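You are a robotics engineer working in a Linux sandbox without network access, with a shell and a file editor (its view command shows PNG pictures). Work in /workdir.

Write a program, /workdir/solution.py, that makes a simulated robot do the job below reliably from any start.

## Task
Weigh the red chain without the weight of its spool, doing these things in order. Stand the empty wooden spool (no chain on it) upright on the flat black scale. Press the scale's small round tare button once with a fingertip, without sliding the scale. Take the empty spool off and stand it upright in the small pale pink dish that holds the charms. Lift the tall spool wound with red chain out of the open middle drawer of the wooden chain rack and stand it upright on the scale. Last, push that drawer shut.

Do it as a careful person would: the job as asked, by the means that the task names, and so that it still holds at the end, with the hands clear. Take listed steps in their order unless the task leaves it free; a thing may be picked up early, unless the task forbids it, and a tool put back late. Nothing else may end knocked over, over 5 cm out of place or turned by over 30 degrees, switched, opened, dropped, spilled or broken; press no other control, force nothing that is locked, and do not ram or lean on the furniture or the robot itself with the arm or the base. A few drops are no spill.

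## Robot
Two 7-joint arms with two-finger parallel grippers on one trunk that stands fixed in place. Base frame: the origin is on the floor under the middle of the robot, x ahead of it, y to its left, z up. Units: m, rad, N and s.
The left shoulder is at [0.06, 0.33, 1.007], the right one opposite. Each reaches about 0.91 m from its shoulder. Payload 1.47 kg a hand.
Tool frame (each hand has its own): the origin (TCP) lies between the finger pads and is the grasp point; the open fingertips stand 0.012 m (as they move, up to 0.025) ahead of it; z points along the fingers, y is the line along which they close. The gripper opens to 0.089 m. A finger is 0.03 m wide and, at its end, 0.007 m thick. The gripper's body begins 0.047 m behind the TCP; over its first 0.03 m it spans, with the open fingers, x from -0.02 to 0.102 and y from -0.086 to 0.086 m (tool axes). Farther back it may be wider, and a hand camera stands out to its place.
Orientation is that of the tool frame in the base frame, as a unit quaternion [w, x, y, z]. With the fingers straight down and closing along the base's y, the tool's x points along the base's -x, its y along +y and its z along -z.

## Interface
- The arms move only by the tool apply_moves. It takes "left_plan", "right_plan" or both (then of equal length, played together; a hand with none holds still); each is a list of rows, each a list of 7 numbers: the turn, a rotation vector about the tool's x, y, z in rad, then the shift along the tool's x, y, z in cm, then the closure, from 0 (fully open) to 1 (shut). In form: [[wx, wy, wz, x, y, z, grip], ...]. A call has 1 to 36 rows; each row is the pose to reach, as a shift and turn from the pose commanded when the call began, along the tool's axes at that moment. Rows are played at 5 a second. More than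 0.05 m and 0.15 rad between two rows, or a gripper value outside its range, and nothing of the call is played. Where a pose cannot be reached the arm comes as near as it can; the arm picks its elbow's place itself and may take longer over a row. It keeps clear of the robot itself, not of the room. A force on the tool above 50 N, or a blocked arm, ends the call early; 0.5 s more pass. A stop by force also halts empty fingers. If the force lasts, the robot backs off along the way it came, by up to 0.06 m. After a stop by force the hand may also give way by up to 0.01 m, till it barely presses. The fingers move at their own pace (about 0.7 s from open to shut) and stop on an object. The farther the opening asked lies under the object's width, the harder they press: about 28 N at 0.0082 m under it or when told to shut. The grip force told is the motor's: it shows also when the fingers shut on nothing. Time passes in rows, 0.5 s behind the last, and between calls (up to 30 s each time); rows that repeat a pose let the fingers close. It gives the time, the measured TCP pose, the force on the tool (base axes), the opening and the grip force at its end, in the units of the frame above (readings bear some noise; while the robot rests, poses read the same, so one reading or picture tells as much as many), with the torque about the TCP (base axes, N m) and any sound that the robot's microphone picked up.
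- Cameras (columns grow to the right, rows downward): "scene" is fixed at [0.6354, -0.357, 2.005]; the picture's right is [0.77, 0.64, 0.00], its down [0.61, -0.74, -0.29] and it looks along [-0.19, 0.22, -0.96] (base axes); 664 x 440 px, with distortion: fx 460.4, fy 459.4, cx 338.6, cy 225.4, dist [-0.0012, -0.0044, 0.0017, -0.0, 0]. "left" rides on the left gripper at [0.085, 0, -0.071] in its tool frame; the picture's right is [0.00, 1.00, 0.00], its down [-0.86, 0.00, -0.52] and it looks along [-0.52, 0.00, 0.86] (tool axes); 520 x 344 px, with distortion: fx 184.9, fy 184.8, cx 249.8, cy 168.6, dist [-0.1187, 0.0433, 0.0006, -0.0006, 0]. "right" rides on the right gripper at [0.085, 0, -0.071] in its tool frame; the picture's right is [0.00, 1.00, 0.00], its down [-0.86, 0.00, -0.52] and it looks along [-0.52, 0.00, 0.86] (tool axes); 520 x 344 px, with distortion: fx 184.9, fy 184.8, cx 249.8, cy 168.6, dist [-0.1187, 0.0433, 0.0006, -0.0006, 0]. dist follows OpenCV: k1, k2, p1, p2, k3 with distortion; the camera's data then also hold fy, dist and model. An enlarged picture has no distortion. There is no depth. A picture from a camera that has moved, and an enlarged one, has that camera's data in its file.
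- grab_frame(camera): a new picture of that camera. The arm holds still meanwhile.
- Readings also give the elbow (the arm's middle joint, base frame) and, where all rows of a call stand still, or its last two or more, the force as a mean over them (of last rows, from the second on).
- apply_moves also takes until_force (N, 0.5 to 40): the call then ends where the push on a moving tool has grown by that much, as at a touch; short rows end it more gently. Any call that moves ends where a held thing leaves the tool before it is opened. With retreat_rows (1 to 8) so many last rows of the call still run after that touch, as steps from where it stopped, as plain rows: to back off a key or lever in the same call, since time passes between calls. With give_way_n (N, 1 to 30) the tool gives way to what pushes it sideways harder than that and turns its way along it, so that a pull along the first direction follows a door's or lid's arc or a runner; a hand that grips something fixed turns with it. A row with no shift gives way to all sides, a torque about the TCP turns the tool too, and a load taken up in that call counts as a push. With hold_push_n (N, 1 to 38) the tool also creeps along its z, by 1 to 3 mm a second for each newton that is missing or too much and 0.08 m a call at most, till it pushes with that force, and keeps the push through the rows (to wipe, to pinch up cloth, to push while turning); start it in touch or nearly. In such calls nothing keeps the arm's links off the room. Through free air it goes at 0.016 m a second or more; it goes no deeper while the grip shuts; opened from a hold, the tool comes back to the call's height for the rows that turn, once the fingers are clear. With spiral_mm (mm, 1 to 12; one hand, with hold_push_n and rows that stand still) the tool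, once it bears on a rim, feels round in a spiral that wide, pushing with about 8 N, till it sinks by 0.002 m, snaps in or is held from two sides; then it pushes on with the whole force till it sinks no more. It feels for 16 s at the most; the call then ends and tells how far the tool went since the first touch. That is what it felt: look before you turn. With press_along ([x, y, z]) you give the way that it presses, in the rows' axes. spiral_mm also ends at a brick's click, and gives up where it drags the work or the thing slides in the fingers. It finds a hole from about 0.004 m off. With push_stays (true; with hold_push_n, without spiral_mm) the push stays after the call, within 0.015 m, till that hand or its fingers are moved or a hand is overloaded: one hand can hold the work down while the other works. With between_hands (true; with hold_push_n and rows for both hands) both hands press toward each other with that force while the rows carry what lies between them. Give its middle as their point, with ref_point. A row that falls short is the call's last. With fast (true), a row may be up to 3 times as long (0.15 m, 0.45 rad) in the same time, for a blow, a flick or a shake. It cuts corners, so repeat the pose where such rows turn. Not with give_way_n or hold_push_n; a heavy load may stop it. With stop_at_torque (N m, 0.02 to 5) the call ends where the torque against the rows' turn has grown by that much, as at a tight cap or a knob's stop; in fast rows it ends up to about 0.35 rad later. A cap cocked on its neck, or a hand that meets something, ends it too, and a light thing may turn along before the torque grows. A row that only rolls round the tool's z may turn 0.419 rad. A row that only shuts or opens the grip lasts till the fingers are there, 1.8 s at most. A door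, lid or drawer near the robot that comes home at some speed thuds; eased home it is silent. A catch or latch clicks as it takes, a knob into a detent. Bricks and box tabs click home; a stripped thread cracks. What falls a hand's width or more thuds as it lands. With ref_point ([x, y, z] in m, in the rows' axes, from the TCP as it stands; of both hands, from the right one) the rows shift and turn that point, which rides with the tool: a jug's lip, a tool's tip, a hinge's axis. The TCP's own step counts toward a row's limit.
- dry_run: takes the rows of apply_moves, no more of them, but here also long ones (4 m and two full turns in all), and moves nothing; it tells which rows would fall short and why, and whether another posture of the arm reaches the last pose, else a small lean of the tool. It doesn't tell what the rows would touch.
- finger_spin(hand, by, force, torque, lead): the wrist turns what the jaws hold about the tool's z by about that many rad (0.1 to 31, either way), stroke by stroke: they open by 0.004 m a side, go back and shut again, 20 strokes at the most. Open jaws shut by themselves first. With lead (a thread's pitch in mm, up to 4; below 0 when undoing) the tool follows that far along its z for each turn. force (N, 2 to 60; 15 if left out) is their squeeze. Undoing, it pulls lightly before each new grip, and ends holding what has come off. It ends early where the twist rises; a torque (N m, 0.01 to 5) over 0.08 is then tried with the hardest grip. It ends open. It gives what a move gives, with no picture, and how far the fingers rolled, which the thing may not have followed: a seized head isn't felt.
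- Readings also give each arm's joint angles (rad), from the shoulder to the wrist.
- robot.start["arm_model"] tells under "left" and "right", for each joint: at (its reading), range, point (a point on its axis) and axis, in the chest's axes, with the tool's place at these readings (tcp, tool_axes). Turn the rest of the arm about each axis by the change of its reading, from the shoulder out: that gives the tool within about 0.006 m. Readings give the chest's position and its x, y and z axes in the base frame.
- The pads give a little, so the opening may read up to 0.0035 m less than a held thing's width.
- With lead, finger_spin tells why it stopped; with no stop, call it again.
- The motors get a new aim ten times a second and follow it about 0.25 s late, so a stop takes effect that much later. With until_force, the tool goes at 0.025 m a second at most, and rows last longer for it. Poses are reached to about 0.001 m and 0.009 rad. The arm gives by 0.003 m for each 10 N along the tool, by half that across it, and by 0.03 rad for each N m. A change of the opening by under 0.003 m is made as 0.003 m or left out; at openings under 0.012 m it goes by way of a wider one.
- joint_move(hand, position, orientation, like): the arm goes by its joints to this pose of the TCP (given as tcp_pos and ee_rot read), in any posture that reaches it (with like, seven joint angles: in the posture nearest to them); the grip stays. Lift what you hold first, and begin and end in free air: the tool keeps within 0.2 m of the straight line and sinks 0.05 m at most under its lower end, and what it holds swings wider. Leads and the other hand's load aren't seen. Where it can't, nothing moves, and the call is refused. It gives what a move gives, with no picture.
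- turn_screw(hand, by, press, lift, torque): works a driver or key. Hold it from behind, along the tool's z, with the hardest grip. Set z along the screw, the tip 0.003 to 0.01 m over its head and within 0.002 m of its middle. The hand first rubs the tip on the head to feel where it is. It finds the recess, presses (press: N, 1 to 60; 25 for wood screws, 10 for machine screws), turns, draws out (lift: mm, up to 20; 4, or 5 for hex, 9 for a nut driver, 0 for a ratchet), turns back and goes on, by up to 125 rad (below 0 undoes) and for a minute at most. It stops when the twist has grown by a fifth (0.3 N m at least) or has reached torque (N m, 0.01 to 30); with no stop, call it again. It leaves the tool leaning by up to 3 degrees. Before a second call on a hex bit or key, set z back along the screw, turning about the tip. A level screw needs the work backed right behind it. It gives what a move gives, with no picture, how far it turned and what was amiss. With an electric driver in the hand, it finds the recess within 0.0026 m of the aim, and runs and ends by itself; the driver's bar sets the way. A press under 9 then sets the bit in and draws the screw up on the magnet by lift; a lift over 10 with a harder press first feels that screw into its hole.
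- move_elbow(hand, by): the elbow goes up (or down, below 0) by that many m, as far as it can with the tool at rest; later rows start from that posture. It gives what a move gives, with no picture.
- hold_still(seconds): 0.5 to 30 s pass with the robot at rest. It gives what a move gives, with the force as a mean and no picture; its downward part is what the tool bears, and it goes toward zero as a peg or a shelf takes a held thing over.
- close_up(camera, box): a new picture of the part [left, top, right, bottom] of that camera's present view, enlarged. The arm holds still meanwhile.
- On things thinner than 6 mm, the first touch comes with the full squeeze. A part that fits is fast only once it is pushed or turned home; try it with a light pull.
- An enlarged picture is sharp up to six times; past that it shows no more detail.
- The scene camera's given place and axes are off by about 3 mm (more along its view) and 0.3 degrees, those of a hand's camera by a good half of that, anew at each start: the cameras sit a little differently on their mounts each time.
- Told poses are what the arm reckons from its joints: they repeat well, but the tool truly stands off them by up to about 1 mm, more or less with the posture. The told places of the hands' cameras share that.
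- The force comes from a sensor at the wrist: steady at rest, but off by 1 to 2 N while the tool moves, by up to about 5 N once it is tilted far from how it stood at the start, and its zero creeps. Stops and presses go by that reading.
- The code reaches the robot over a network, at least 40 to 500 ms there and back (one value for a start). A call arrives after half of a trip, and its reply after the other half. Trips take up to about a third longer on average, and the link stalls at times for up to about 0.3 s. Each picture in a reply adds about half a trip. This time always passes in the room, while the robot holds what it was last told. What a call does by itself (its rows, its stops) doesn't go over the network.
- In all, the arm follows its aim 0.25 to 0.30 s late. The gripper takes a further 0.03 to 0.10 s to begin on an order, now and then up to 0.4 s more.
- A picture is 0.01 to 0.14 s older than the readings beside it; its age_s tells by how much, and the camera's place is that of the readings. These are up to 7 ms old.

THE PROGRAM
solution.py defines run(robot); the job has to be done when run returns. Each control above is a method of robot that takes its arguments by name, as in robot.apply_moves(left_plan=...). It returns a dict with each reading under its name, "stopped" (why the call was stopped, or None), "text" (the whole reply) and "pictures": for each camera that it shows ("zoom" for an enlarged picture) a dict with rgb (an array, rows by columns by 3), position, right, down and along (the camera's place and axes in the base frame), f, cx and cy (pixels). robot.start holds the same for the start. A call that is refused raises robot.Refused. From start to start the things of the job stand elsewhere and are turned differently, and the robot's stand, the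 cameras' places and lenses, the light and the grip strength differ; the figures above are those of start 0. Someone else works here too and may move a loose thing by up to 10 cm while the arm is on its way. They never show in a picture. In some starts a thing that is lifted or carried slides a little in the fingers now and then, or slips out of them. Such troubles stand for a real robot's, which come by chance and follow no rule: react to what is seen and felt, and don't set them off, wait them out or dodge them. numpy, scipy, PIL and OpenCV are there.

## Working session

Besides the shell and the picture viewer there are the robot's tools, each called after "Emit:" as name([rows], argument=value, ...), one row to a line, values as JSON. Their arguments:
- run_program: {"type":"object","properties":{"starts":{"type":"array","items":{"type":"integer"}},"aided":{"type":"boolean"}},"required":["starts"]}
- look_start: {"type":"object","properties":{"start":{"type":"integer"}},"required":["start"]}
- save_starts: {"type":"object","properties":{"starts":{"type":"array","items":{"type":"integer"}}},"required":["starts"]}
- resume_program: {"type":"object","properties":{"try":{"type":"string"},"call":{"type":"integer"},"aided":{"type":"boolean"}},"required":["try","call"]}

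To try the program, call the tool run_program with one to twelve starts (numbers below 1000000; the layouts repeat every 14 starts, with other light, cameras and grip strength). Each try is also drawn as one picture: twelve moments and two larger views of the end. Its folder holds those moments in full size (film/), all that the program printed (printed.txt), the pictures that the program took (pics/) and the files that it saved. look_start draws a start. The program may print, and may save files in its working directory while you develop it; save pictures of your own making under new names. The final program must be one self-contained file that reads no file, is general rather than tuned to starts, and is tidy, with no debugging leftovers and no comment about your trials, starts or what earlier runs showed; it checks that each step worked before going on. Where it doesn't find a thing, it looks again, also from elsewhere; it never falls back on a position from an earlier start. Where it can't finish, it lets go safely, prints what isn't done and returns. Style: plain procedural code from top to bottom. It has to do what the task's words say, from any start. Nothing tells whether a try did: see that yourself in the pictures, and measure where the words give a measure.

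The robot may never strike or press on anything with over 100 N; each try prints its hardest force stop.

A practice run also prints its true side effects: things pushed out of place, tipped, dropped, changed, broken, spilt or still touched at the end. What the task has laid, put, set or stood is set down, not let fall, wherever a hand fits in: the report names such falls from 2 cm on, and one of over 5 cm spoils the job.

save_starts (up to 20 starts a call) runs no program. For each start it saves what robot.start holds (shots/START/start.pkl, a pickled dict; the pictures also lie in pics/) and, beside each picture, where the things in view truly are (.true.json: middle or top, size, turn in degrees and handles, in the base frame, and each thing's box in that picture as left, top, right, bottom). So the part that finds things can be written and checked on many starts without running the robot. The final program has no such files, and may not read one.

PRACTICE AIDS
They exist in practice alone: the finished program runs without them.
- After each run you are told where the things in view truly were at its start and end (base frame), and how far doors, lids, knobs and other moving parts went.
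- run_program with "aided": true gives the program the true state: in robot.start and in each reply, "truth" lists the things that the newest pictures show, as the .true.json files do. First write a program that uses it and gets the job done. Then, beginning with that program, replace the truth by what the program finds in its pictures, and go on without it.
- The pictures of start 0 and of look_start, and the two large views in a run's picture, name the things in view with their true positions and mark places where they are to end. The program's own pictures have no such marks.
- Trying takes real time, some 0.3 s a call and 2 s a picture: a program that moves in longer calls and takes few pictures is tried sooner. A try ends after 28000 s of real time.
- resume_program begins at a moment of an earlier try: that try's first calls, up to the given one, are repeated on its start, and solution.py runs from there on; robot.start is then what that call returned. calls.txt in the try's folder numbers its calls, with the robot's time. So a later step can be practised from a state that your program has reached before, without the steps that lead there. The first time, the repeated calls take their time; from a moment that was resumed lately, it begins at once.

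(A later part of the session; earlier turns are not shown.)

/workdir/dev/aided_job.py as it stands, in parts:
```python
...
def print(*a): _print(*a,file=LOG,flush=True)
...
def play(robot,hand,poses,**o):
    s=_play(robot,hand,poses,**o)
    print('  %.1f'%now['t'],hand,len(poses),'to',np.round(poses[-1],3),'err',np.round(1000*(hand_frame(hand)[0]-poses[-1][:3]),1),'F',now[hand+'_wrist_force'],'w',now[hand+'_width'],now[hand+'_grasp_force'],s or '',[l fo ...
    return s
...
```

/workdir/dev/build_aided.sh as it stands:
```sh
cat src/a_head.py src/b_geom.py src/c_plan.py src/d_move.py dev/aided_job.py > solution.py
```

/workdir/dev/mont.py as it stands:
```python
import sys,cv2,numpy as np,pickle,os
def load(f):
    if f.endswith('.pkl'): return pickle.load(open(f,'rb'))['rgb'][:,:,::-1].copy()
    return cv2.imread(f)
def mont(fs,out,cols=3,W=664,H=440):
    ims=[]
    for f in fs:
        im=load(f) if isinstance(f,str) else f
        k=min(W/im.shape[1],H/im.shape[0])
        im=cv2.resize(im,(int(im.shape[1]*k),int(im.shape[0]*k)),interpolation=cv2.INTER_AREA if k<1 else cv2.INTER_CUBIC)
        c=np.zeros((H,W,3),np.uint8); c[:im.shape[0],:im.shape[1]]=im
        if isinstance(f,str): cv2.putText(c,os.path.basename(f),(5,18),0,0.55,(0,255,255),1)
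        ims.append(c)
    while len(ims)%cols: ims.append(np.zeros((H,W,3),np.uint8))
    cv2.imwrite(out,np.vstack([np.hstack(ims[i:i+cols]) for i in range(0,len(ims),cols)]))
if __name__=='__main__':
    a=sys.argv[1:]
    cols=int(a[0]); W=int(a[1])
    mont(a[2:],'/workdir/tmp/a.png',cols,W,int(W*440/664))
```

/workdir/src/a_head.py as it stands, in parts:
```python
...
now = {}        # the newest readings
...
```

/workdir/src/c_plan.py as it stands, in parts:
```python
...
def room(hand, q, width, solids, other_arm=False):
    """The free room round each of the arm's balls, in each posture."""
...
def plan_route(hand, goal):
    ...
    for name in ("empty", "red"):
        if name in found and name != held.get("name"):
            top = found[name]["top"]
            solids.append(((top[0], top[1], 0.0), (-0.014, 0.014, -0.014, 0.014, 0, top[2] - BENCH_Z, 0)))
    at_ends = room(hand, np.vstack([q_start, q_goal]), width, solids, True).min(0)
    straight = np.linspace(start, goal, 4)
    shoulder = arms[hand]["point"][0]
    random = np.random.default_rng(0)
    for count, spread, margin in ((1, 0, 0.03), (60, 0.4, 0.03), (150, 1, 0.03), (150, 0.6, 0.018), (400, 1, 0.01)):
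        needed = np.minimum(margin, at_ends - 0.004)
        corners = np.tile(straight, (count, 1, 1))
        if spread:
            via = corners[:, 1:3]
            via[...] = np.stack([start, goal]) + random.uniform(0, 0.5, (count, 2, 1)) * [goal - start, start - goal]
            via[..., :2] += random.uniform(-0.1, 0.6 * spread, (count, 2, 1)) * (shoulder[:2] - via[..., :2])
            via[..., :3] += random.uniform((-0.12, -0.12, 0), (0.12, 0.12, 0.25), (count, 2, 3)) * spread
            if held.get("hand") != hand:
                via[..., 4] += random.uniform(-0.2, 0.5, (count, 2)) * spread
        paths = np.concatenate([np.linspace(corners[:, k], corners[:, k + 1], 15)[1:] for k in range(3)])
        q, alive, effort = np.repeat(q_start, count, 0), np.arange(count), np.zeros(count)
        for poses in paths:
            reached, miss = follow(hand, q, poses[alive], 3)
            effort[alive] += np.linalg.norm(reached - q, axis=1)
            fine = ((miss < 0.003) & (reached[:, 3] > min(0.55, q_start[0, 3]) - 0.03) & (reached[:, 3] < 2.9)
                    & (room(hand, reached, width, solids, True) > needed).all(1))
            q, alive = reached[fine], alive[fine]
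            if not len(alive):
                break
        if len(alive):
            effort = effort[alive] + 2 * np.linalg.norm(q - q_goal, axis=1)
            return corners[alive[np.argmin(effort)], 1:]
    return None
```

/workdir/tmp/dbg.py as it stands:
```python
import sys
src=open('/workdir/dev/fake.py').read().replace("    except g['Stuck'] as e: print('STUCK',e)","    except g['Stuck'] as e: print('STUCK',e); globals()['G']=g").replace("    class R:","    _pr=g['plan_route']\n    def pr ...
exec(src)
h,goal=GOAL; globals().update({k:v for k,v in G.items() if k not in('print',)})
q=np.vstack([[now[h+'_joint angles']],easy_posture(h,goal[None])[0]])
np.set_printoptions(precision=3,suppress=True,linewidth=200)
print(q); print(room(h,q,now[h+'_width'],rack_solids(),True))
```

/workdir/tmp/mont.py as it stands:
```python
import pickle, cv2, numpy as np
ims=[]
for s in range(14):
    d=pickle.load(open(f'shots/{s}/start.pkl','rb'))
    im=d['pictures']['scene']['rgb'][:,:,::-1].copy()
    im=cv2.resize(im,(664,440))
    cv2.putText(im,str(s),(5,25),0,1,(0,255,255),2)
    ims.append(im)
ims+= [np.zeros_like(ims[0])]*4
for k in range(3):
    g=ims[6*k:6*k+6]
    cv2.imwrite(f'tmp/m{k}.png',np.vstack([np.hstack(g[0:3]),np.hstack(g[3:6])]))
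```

```bash
cd /workdir/tmp && python dbg.py 8 2>&1 | tail -12 | cut -c1-200; python dbg.py 9 2>&1 | tail -10 | cut -c1-200; python - <<'E'
import pickle,numpy as np
st=pickle.load(open('/workdir/shots/0/start.pkl','rb')); print(np.array(st['arm_model']['left']['range']))
E
```

```text
SET [0.6   0.39  1.009 1.154 0.349] 0.1565290294576034
SHUT left 0.26166109130944243 [0.39153129 0.36258302 1.14329345 0.78539816 0.87266463]
0.13500000000000015
ROUTE left [0.462 0.433 1.143 0.785 0.873] [0.281 0.485 1.247 0.611 0.175] other [ 0.281 -0.485  1.247 -0.611  0.175]
STUCK the left hand finds no free way
== start 8 took 5.6
[[ 2.418  0.832 -2.625  2.503 -0.104  0.631  0.641]
 [-0.611 -0.643  0.     1.816 -0.     1.793  0.   ]]
[[0.087 0.093 0.105 0.128 0.155 0.085 0.091 0.103 0.125 0.145 0.145 0.174 0.202 0.145 0.174 0.202 0.224 0.262 0.299 0.201 0.175 0.129 0.231 0.228 0.225 0.223 0.22  0.22  0.245 0.275 0.306 0.336
  0.366 0.311]
 [0.217 0.23  0.228 0.238 0.252 0.198 0.202 0.194 0.189 0.167 0.202 0.204 0.206 0.23  0.245 0.253 0.22  0.223 0.225 0.252 0.215 0.164 0.231 0.225 0.218 0.212 0.206 0.2   0.207 0.217 0.227 0.237
  0.247 0.25 ]]
0.13499999999999993
ROUTE left [0.433 0.326 1.127 0.96  1.484] [0.281 0.485 1.247 0.611 0.175] other [ 0.281 -0.485  1.247 -0.611  0.175]
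STUCK the left hand finds no free way
== start 9 took 6.0
[[ 2.386  1.36  -2.075  2.701 -0.369  0.595  1.42 ]
 [-0.611 -0.643 -0.     1.817 -0.     1.793 -0.   ]]
[[0.075 0.072 0.09  0.115 0.143 0.089 0.087 0.104 0.129 0.157 0.15  0.18  0.21  0.141 0.172 0.202 0.228 0.268 0.309 0.177 0.211 0.184 0.18  0.178 0.176 0.174 0.173 0.171 0.217 0.257 0.296 0.335
  0.359 0.304]
 [0.116 0.129 0.127 0.137 0.151 0.099 0.112 0.109 0.112 0.087 0.121 0.124 0.124 0.13  0.146 0.166 0.136 0.137 0.137 0.16  0.119 0.067 0.18  0.173 0.167 0.161 0.155 0.149 0.156 0.166 0.176 0.186
  0.176 0.145]]
[[-3.05433  3.05433]
 [-2.02458  2.05949]
 [-3.05433  3.05433]
 [-0.05236  3.15905]
 [-3.05433  3.05433]
 [-1.65806  3.10669]
 [-3.05433  3.05433]]
```

```bash
cd /workdir && python - <<'E'
s=open('src/c_plan.py').read()
old=s[s.index("    for count, spread, margin in"):s.index("        corners = np.tile(straight")]
new='''    for count, spread, margin, swivel in ((1, 0, 0.03, 1.0), (60, 0.4, 0.03, 1.0), (150, 1, 0.03, 1.3),
                                          (150, 0.6, 0.018, 1.3), (400, 1, 0.01, np.pi)):
        needed, swivel = np.minimum(margin, at_ends - 0.004), max(swivel, abs(q_start[0, 2]) + 0.2)
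'''
s=s.replace(old,new)
s=s.replace("                    & (room(hand, reached, width, solids, True) > needed).all(1))","                    & (np.abs(reached[:, 2]) < swivel) & (room(hand, reached, width, solids, True) > needed).all(1))")
open('src/c_plan.py','w').write(s)
s=open('dev/aided_job.py').read()
s=s.replace("'F',now[hand+'_wrist_force']","'q',np.round(now[hand+'_joint angles'],1),'F',now[hand+'_wrist_force']")
open('dev/aided_job.py','w').write(s)
E
sh dev/build_aided.sh; cd tmp && python ../dev/fake.py 0 1 2 3 4 5 6 7 8 9 10 11 12 13 2>&1 | grep "STUCK\|==\|Error"
```

```text
== start 0 took 5.2
== start 1 took 6.8
== start 2 took 4.8
== start 3 took 5.0
== start 4 took 5.6
== start 5 took 4.7
== start 6 took 4.1
== start 7 took 5.3
== start 8 took 4.4
== start 9 took 5.3
== start 10 took 8.8
== start 11 took 4.1
== start 12 took 5.2
== start 13 took 6.0
```

Emit:
run_program(starts=[0,1,2,8], aided=true)

```text
start 0: the program ran to its end; ended at 150 s after 103 calls; force stops 0; side effects: none; picture: runs/007_start0/film.png
truly, at the start (base frame, m): empty spool middle [0.477, -0.414, 0.962], turned -57.0 degrees; bench scale pan top [0.685, -0.162, 0.958], turned 91.0 degrees; bench scale tare button middle [0.788, -0.106, 0.959], slid to -0.0 (shut 0.0, open 0.002); charm dish top [0.701, -0.33, 0.944], turned 63.0 degrees; red enamel chain spool middle [0.596, 0.152, 1.109], turned -90.0 degrees; middle chain drawer middle [0.571, 0.209, 1.106], slid to 0.125 (shut 0.0, open 0.125); bench scale middle [0.703, -0.162, 0.949], turned 91.0 degrees; green bead chain middle [0.529, 0.105, 1.123]; blue enamel chain middle [0.529, 0.125, 1.124]; red enamel chain middle [0.53, 0.145, 1.125]; rainbow enamel chain middle [0.53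, 0.165, 1.127]; green enamel chain middle [0.53, 0.204, 1.126]; gold figaro chain middle [0.53, 0.223, 1.125]; gold rolo chain middle [0.529, 0.243, 1.124]; gold wheat chain middle [0.53, 0.265, 1.127]; gold ring chain middle [0.53, 0.303, 1.125]
truly, at the end (base frame, m): empty spool middle [0.703, -0.33, 0.968], turned -44.0 degrees; bench scale pan top [0.685, -0.162, 0.958], turned 91.0 degrees; bench scale tare button middle [0.788, -0.106, 0.959], slid to -0.0 (shut 0.0, open 0.002); charm dish top [0.701, -0.33, 0.944], turned 63.0 degrees; red enamel chain spool middle [0.67, -0.162, 0.987], turned -109.0 degrees; middle chain drawer middle [0.696, 0.209, 1.106], slid to 0.0 (shut 0.0, open 0.125); bench scale middle [0.703, -0.162, 0.949], turned 91.0 degrees; double gold curb chain middle [0.655, 0.364, 1.128]; posy of silk roses middle [0.613, 0.551, 1.121], turned -90.0 degrees; gold wheat chain middle [0.655, 0.265, 1.127]; gold rope chain middle [0.689, 0.367, 1.246]; small gold paperclip chain middle [0.69, 0.347, 1.248]; two-tone chain middle [0.69, 0.326, 1.248]; gold oval chain middle [0.688, 0.306, 1.239]; white marquise chain middle [0.689, 0.286, 1.245]; double gold cable chain middle [0.687, 0.266, 1.232]
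truly, parts that move: bench scale tare button slides from 0 (shut) to 2 (open) mm: -0 at the start, -0 to -0 on the way, -0 at the end; middle chain drawer slides from 0 (shut) to 125 (open) mm: 125 at the start, -0 to 125 on the way, 0 at the end

start 1: the program ran to its end; ended at 190 s after 124 calls; force stops 0; side effects: none; picture: runs/007_start1/film.png
truly, at the start (base frame, m): empty spool middle [0.486, -0.643, 0.962], turned -53.0 degrees; bench scale pan top [0.774, -0.361, 0.958], turned -29.0 degrees; bench scale tare button middle [0.772, -0.479, 0.959], slid to -0.0 (shut 0.0, open 0.002); charm dish top [0.61, -0.653, 0.944], turned -94.0 degrees; red enamel chain spool middle [0.646, 0.052, 1.109], turned -90.0 degrees; middle chain drawer middle [0.621, 0.109, 1.106], slid to 0.125 (shut 0.0, open 0.125); bench scale middle [0.765, -0.377, 0.949], turned -29.0 degrees; green bead chain middle [0.579, 0.005, 1.123]; blue enamel chain middle [0.579, 0.025, 1.124]; red enamel chain middle [0.58, 0.045, 1.125]; rainbow enamel chain middle [0.58, 0.065, 1.127]; green enamel chain middle [0.58, 0.104, 1.126]; gold figaro chain middle [0.58, 0.123, 1.125]; gold rolo chain middle [0.579, 0.143, 1.124]; gold wheat chain middle [0.58, 0.165, 1.127]; gold ring chain middle [0.58, 0.203, 1.125]
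truly, at the end (base frame, m): empty spool middle [0.61, -0.653, 0.968], turned -47.0 degrees; bench scale pan top [0.774, -0.361, 0.958], turned -29.0 degrees; bench scale tare button middle [0.772, -0.479, 0.959], slid to -0.0 (shut 0.0, open 0.002); charm dish top [0.61, -0.653, 0.944], turned -94.0 degrees; red enamel chain spool middle [0.774, -0.362, 0.987], turned -127.0 degrees; middle chain drawer middle [0.746, 0.109, 1.106], slid to 0.0 (shut 0.0, open 0.125); bench scale middle [0.765, -0.377, 0.949], turned -29.0 degrees; gold rolo chain middle [0.704, 0.143, 1.124]; green enamel chain middle [0.705, 0.104, 1.126]; gold twist chain middle [0.739, 0.126, 1.246]; gold paperclip chain middle [0.705, 0.085, 1.127]; gold heart chain middle [0.739, 0.106, 1.244]
truly, parts that move: bench scale tare button slides from 0 (shut) to 2 (open) mm: -0 at the start, -0 to -0 on the way, -0 at the end; middle chain drawer slides from 0 (shut) to 125 (open) mm: 125 at the start, -0 to 125 on the way, 0 at the end

start 2: the program ran to its end; ended at 160 s after 101 calls; force stops 0; side effects: none; picture: runs/007_start2/film.png
truly, at the start (base frame, m): empty spool middle [0.59, -0.421, 0.962], turned -18.0 degrees; bench scale pan top [0.715, -0.158, 0.958], turned 10.0 degrees; bench scale tare button middle [0.787, -0.251, 0.959], slid to -0.0 (shut 0.0, open 0.002); charm dish top [0.732, -0.433, 0.944], turned -27.0 degrees; red enamel chain spool middle [0.696, 0.102, 1.109], turned -90.0 degrees; middle chain drawer middle [0.671, 0.159, 1.106], slid to 0.125 (shut 0.0, open 0.125); bench scale middle [0.718, -0.176, 0.949], turned 10.0 degrees; green bead chain middle [0.629, 0.055, 1.123]; blue enamel chain middle [0.629, 0.075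, 1.124]; red enamel chain middle [0.63, 0.095, 1.125]; rainbow enamel chain middle [0.63, 0.115, 1.127]; green enamel chain middle [0.63, 0.154, 1.126]; gold figaro chain middle [0.63, 0.173, 1.125]; gold rolo chain middle [0.629, 0.193, 1.124]; gold wheat chain middle [0.63, 0.215, 1.127]; gold ring chain middle [0.63, 0.253, 1.125]
truly, at the end (base frame, m): empty spool middle [0.732, -0.434, 0.968], turned -17.0 degrees; bench scale pan top [0.715, -0.158, 0.958], turned 10.0 degrees; bench scale tare button middle [0.787, -0.251, 0.959], slid to -0.0 (shut 0.0, open 0.002); charm dish top [0.732, -0.433, 0.944], turned -27.0 degrees; red enamel chain spool middle [0.685, -0.159, 0.987], turned -109.0 degrees; middle chain drawer middle [0.796, 0.159, 1.106], slid to 0.0 (shut 0.0, open 0.125); bench scale middle [0.718, -0.176, 0.949], turned 10.0 degrees; double gold curb chain middle [0.755, 0.314, 1.128]; fine gold chain middle [0.754, 0.294, 1.124]
truly, parts that move: bench scale tare button slides from 0 (shut) to 2 (open) mm: -0 at the start, -0 to -0 on the way, -0 at the end; middle chain drawer slides from 0 (shut) to 125 (open) mm: 125 at the start, -0 to 125 on the way, 0 at the end

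start 8: the program ran to its end; ended at 161 s after 100 calls; force stops 0; side effects: none; picture: runs/007_start8/film.png
truly, at the start (base frame, m): empty spool middle [0.754, 0.056, 0.962], turned -143.0 degrees; bench scale pan top [0.599, 0.388, 0.958], turned 49.0 degrees; bench scale tare button middle [0.714, 0.361, 0.959], slid to -0.0 (shut 0.0, open 0.002); charm dish top [0.862, 0.339, 0.944], turned 51.0 degrees; red enamel chain spool middle [0.42, 0.565, 1.109], turned -45.0 degrees; middle chain drawer middle [0.362, 0.587, 1.106], slid to 0.125 (shut 0.0, open 0.125); bench scale middle [0.613, 0.376, 0.949], turned 49.0 degrees; green bead chain middle [0.405, 0.484, 1.123]; blue enamel chain middle [0.392, 0.498, 1.124]; red enamel chain middle [0.378, 0.512, 1.125]; rainbow enamel chain middle [0.364, 0.527, 1.127]; gold paperclip chain middle [0.35, 0.541, 1.127]; green enamel chain middle [0.337, 0.554, 1.126]; gold figaro chain middle [0.323, 0.568, 1.125]; gold rolo chain middle [0.308, 0.582, 1.124]; gold wheat chain middle [0.293, 0.597, 1.127]
truly, at the end (base frame, m): empty spool middle [0.862, 0.339, 0.968], turned -102.0 degrees; bench scale pan top [0.599, 0.388, 0.958], turned 49.0 degrees; bench scale tare button middle [0.714, 0.361, 0.959], slid to -0.0 (shut 0.0, open 0.002); charm dish top [0.862, 0.339, 0.944], turned 51.0 degrees; red enamel chain spool middle [0.6, 0.387, 0.987], turned -24.0 degrees; middle chain drawer middle [0.45, 0.675, 1.106], slid to -0.0 (shut 0.0, open 0.125); bench scale middle [0.613, 0.376, 0.949], turned 49.0 degrees; gold paperclip chain middle [0.438, 0.63, 1.127]; green enamel chain middle [0.425, 0.643, 1.126]; rainbow enamel chain middle [0.453, 0.615, 1.127]; gold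 heart chain middle [0.447, 0.668, 1.244]; gold figaro chain middle [0.411, 0.656, 1.125]; gold disc chain middle [0.461, 0.656, 1.248]; long oval chain middle [0.474, 0.642, 1.245]; gold twist chain middle [0.433, 0.683, 1.246]; red enamel chain middle [0.466, 0.601, 1.125]
truly, parts that move: bench scale tare button slides from 0 (shut) to 2 (open) mm: -0 at the start, -0 to -0 on the way, -0 at the end; middle chain drawer slides from 0 (shut) to 125 (open) mm: 125 at the start, -0 to 125 on the way, -0 at the end
```

```bash
cd /workdir && grep -h "MOVED\|LOST" runs/007*/log.txt; for s in 0 1 2 8; do echo == $s; grep "TRUTH red" runs/007_start$s/log.txt | cut -c10-120; done; grep -A40 "CARRY red" runs/007_start2/log.txt | grep -v TRUTH | cut -c1-210 | head -34; R=runs/007_start8; python dev/mont.py 4 400 $R/x_27* $R/x_28* $R/x_29* $R/x_30* $R/x_31* $R/x_32* $R/x_33* $R/x_34* $R/x_35* $R/x_36* $R/x_38* $R/x_40* $R/x_41* $R/x_42* $R/x_43* $R/x_44*
```

```text
MOVED red {'top': array([ 0.665, -0.16 ,  1.001])} {'top': array([ 0.67 , -0.162,  1.001])}
MOVED red {'top': array([ 0.621, -0.227,  0.983])} {'top': array([ 0.625, -0.228,  0.983])}
MOVED red {'top': array([ 0.681, -0.156,  1.001])} {'top': array([ 0.685, -0.159,  1.001])}
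== 0
red [0.596, 0.152, 1.109] tilt 0 [1.08, 1.138] at None in tool 
red [0.596, 0.152, 1.109] tilt 0 [1.08, 1.139] at None in tool [-10.4  -0.2  19.3]
red [0.593, 0.152, 1.149] tilt 5 [1.119, 1.18] at None in tool [-10.3   0.3  19.4]
red [0.484, 0.152, 1.232] tilt 23 [1.2, 1.265] at None in tool [-10.    0.1  19.4]
red [0.636, -0.151, 1.049] tilt 11 [1.018, 1.081] at None in tool [-10.2   0.5  19.4]
red [0.665, -0.16, 0.989] tilt 11 [0.958, 1.021] at None in tool [-10.    0.2  19.4]
red [0.67, -0.162, 0.987] tilt 0 [0.958, 1.017] at None in tool 
== 1
red [0.646, 0.052, 1.109] tilt 0 [1.08, 1.138] at None in tool 
red [0.646, 0.052, 1.109] tilt 0 [1.08, 1.139] at None in tool [-10.2  -0.1  19.9]
red [0.643, 0.052, 1.15] tilt 4 [1.119, 1.18] at None in tool [-10.1   0.6  18.9]
red [0.534, 0.051, 1.232] tilt 22 [1.199, 1.264] at None in tool [-10.2   0.3  19.3]
red [0.595, -0.214, 1.032] tilt 10 [1.0, 1.063] at None in tool [-9.3 -0.7 19.1]
red [0.621, -0.227, 0.971] tilt 10 [0.94, 1.003] at None in tool [-10.1   0.   19.9]
red [0.625, -0.228, 0.969] tilt 0 [0.94, 0.999] at None in tool 
red [0.625, -0.228, 0.969] tilt 0 [0.94, 0.999] at None in tool 
red [0.625, -0.229, 0.969] tilt 0 [0.94, 0.999] at None in tool [-5.   0.1 12.4]
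red [0.595, -0.233, 1.029] tilt 0 [1.0, 1.059] at None in tool [-5.  -0.1 12.1]
red [0.744, -0.36, 1.047] tilt 1 [1.017, 1.076] at None in tool [-4.4 -0.2 11.5]
red [0.772, -0.362, 0.988] tilt 2 [0.958, 1.018] at None in tool [-5.6  0.4 10.4]
red [0.774, -0.362, 0.987] tilt 0 [0.958, 1.017] at None in tool 
== 2
red [0.696, 0.102, 1.109] tilt 0 [1.08, 1.138] at None in tool 
red [0.696, 0.102, 1.109] tilt 1 [1.08, 1.139] at None in tool [-9.4 -0.1 21. ]
red [0.694, 0.103, 1.148] tilt 4 [1.118, 1.179] at None in tool [-9.2 -0.7 20.6]
red [0.586, 0.104, 1.232] tilt 22 [1.199, 1.265] at None in tool [-9.2 -0.6 20.5]
red [0.653, -0.148, 1.049] tilt 10 [1.017, 1.08] at None in tool [-8.8 -1.1 20.8]
red [0.681, -0.156, 0.989] tilt 10 [0.958, 1.021] at None in tool [-9.  -1.2 21.1]
red [0.685, -0.159, 0.987] tilt 0 [0.958, 1.017] at None in tool 
== 8
red [0.42, 0.565, 1.109] tilt 0 [1.08, 1.138] at None in tool 
red [0.42, 0.565, 1.109] tilt 1 [1.08, 1.139] at None in tool [-9.1  0.2 20.2]
red [0.419, 0.563, 1.15] tilt 4 [1.119, 1.18] at None in tool [-9.7  0.4 19.3]
red [0.342, 0.486, 1.232] tilt 22 [1.199, 1.264] at None in tool [-9.3  1.  19.6]
red [0.588, 0.36, 1.048] tilt 1 [1.018, 1.077] at None in tool [-10.1   0.1  18.9]
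red [0.599, 0.387, 0.988] tilt 1 [0.958, 1.017] at None in tool [-10.1  -0.   19. ]
red [0.6, 0.387, 0.987] tilt 0 [0.958, 1.017] at None in tool 
CARRY red scale left 2.42 [0.698 0.102 1.131 0.    0.349] 0.1
  91.8 right 13 to [ 0.281 -0.485  1.247 -0.611  0.175] err [ 0.2 -0.1  0.2] q [ 0.2 -0.7 -0.3  1.8 -0.3  1.9  0.4] F [0.2, 0.0, 0.1] w 0.0483 0.0  
  96.4 left 10 to [ 0.579  0.102  1.253 -0.     0.733] err [-0.2  0.   0.7] q [-0.3 -0.2  0.8  1.6 -0.2  1.   0.5] F [0.3, 0.0, -0.2] w 0.0391 0.0  
  99.2 left 9 to [0.684 0.102 1.249 0.    0.716] err [ 0.2 -0.3 -0.4] q [-0.2  0.3  0.8  1.2 -0.6  1.1  0.6] F [0.2, -0.2, -0.2] w 0.0391 0.1  
  102.0 left 7 to [ 0.695  0.102  1.171 -0.     0.419] err [ 0.7 -0.1  0.1] q [-0.   0.6  0.7  0.9 -0.6  1.4  0.6] F [0.1, -0.3, -0.3] w 0.0391 0.1  
  105.4 left 10 to [0.698 0.102 1.131 0.    0.349] err [-0.4  0.   0.5] q [-0.   0.6  0.8  0.9 -0.6  1.4  0.6] F [0.3, -0.2, -0.1] w 0.0391 0.1  
  110.4 left 10 to [ 0.695  0.102  1.171 -0.     0.419] err [-0.7  0.3 -0.8] q [-0.   0.6  0.8  0.9 -0.6  1.4  0.6] F [0.1, -0.3, -0.3] w 0.0269 27.9  
  114.2 left 14 to [ 0.579  0.102  1.253 -0.     0.733] err [ 0.3  1.4 -0. ] q [-0.3 -0.2  0.8  1.6 -0.2  1.   0.5] F [0.3, -0.3, -0.3] w 0.0269 28.1  
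SET [ 0.679 -0.156  1.011 -0.314  0.524] 2.042379374214742
  120.7 left 24 to [ 0.65  -0.147  1.071 -0.314  0.524] err [-0.1 -1.3  0.1] q [ 0.4  0.8  0.8  0.9 -0.9  1.2  0.7] F [0.1, -0.3, -0.3] w 0.0269 27.9  
  123.8 left 8 to [ 0.679 -0.156  1.019 -0.314  0.524] err [-0.1  0.7  0.3] q [ 0.4  0.9  0.7  0.8 -0.9  1.1  0.7] F [0.2, -0.4, 0.1] w 0.0269 27.5  
  127.0 left 16 to [ 0.679 -0.156  1.005 -0.314  0.524] err [-0.4 -0.1  6.5] q [ 0.4  1.   0.7  0.8 -0.9  1.1  0.7] F [0.2, -0.4, 0.8] w 0.0269 28.3 stopped in row 12 (left hand): the force on the tool changed 
  131.4 left 9 to [ 0.65  -0.147  1.071 -0.314  0.524] err [-0.8  0.2 -0.8] q [ 0.4  0.8  0.7  0.9 -0.8  1.2  0.7] F [0.2, -0.3, -0.2] w 0.0476 0.1  
MOVED red {'top': array([ 0.681, -0.156,  1.001])} {'top': array([ 0.685, -0.159,  1.001])}
SHUT left 0.20690914059954993 [ 0.53255586 -0.021       1.14090498  0.          0.95993109]
  136.7 left 10 to [ 0.533 -0.021  1.141  0.     0.96 ] err [ 0.2 -0.2  1.6] q [ 0.  -0.1  0.8  2.  -0.9  0.7  1.3] F [0.2, -0.5, -0.2] w 0.0888 0.0  
  141.2 left 6 to [ 0.583 -0.021  1.141  0.     0.96 ] err [-0.4 -0.3 -0.2] q [ 0.   0.1  0.8  1.8 -1.   0.8  1.3] F [0.3, -0.4, -0.3] w 0.0 22.5  
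  143.0 left 5 to [ 0.613 -0.021  1.141 -0.     0.96 ] err [-0.7 -0.1  0.3] q [-0.1  0.2  0.8  1.7 -1.1  0.8  1.3] F [-1.8, -1.2, 0.9] w 0.0 22.1  
  144.9 left 6 to [ 0.653 -0.021  1.141 -0.     0.96 ] err [0.4 0.9 0.1] q [-0.   0.3  0.8  1.6 -1.2  0.8  1.3] F [-2.1, -0.5, -0.3] w 0.0 21.9  
  146.7 left 5 to [ 0.693 -0.021  1.141  0.     0.96 ] err [ 0.1 -0.2 -0.4] q [ 0.   0.4  0.7  1.4 -1.2  0.8  1.3] F [-0.8, -0.6, 0.5] w 0.0 22.5  
  148.0 left 3 to [ 0.708 -0.021  1.141 -0.     0.96 ] err [ 0.  -0.5 -0.7] q [ 0.1  0.5  0.7  1.4 -1.2  0.9  1.2] F [-2.0, -0.9, -0.3] w 0.0 22.1  
  150.4 left 11 to [ 0.728 -0.021  1.141 -0.     0.96 ] err [-9.6  0.3  1.6] q [ 0.1  0.5  0.7  1.3 -1.2  0.9  1.2] F [-2.6, 1.0, 1.0] w 0.0 22.3 stopped in row 8 (left hand): the force on the tool changed by a
0.12544684930245775
  152.5 left 7 to [ 0.633 -0.021  1.141 -0.     0.96 ] err [ 0.4  0.2 -0.9] q [ 0.   0.2  0.8  1.7 -1.1  0.8  1.3] F [0.1, -0.4, -0.1] w 0.0 22.4  
  159.6 left 16 to [0.329 0.354 1.247 0.087 0.436] err [-1.2  0.4  0. ] q [ 0.1 -0.9 -0.1  2.1 -0.1  1.5  0.1] F [-0.1, -0.1, -0.2] w 0.0888 0.0  
```

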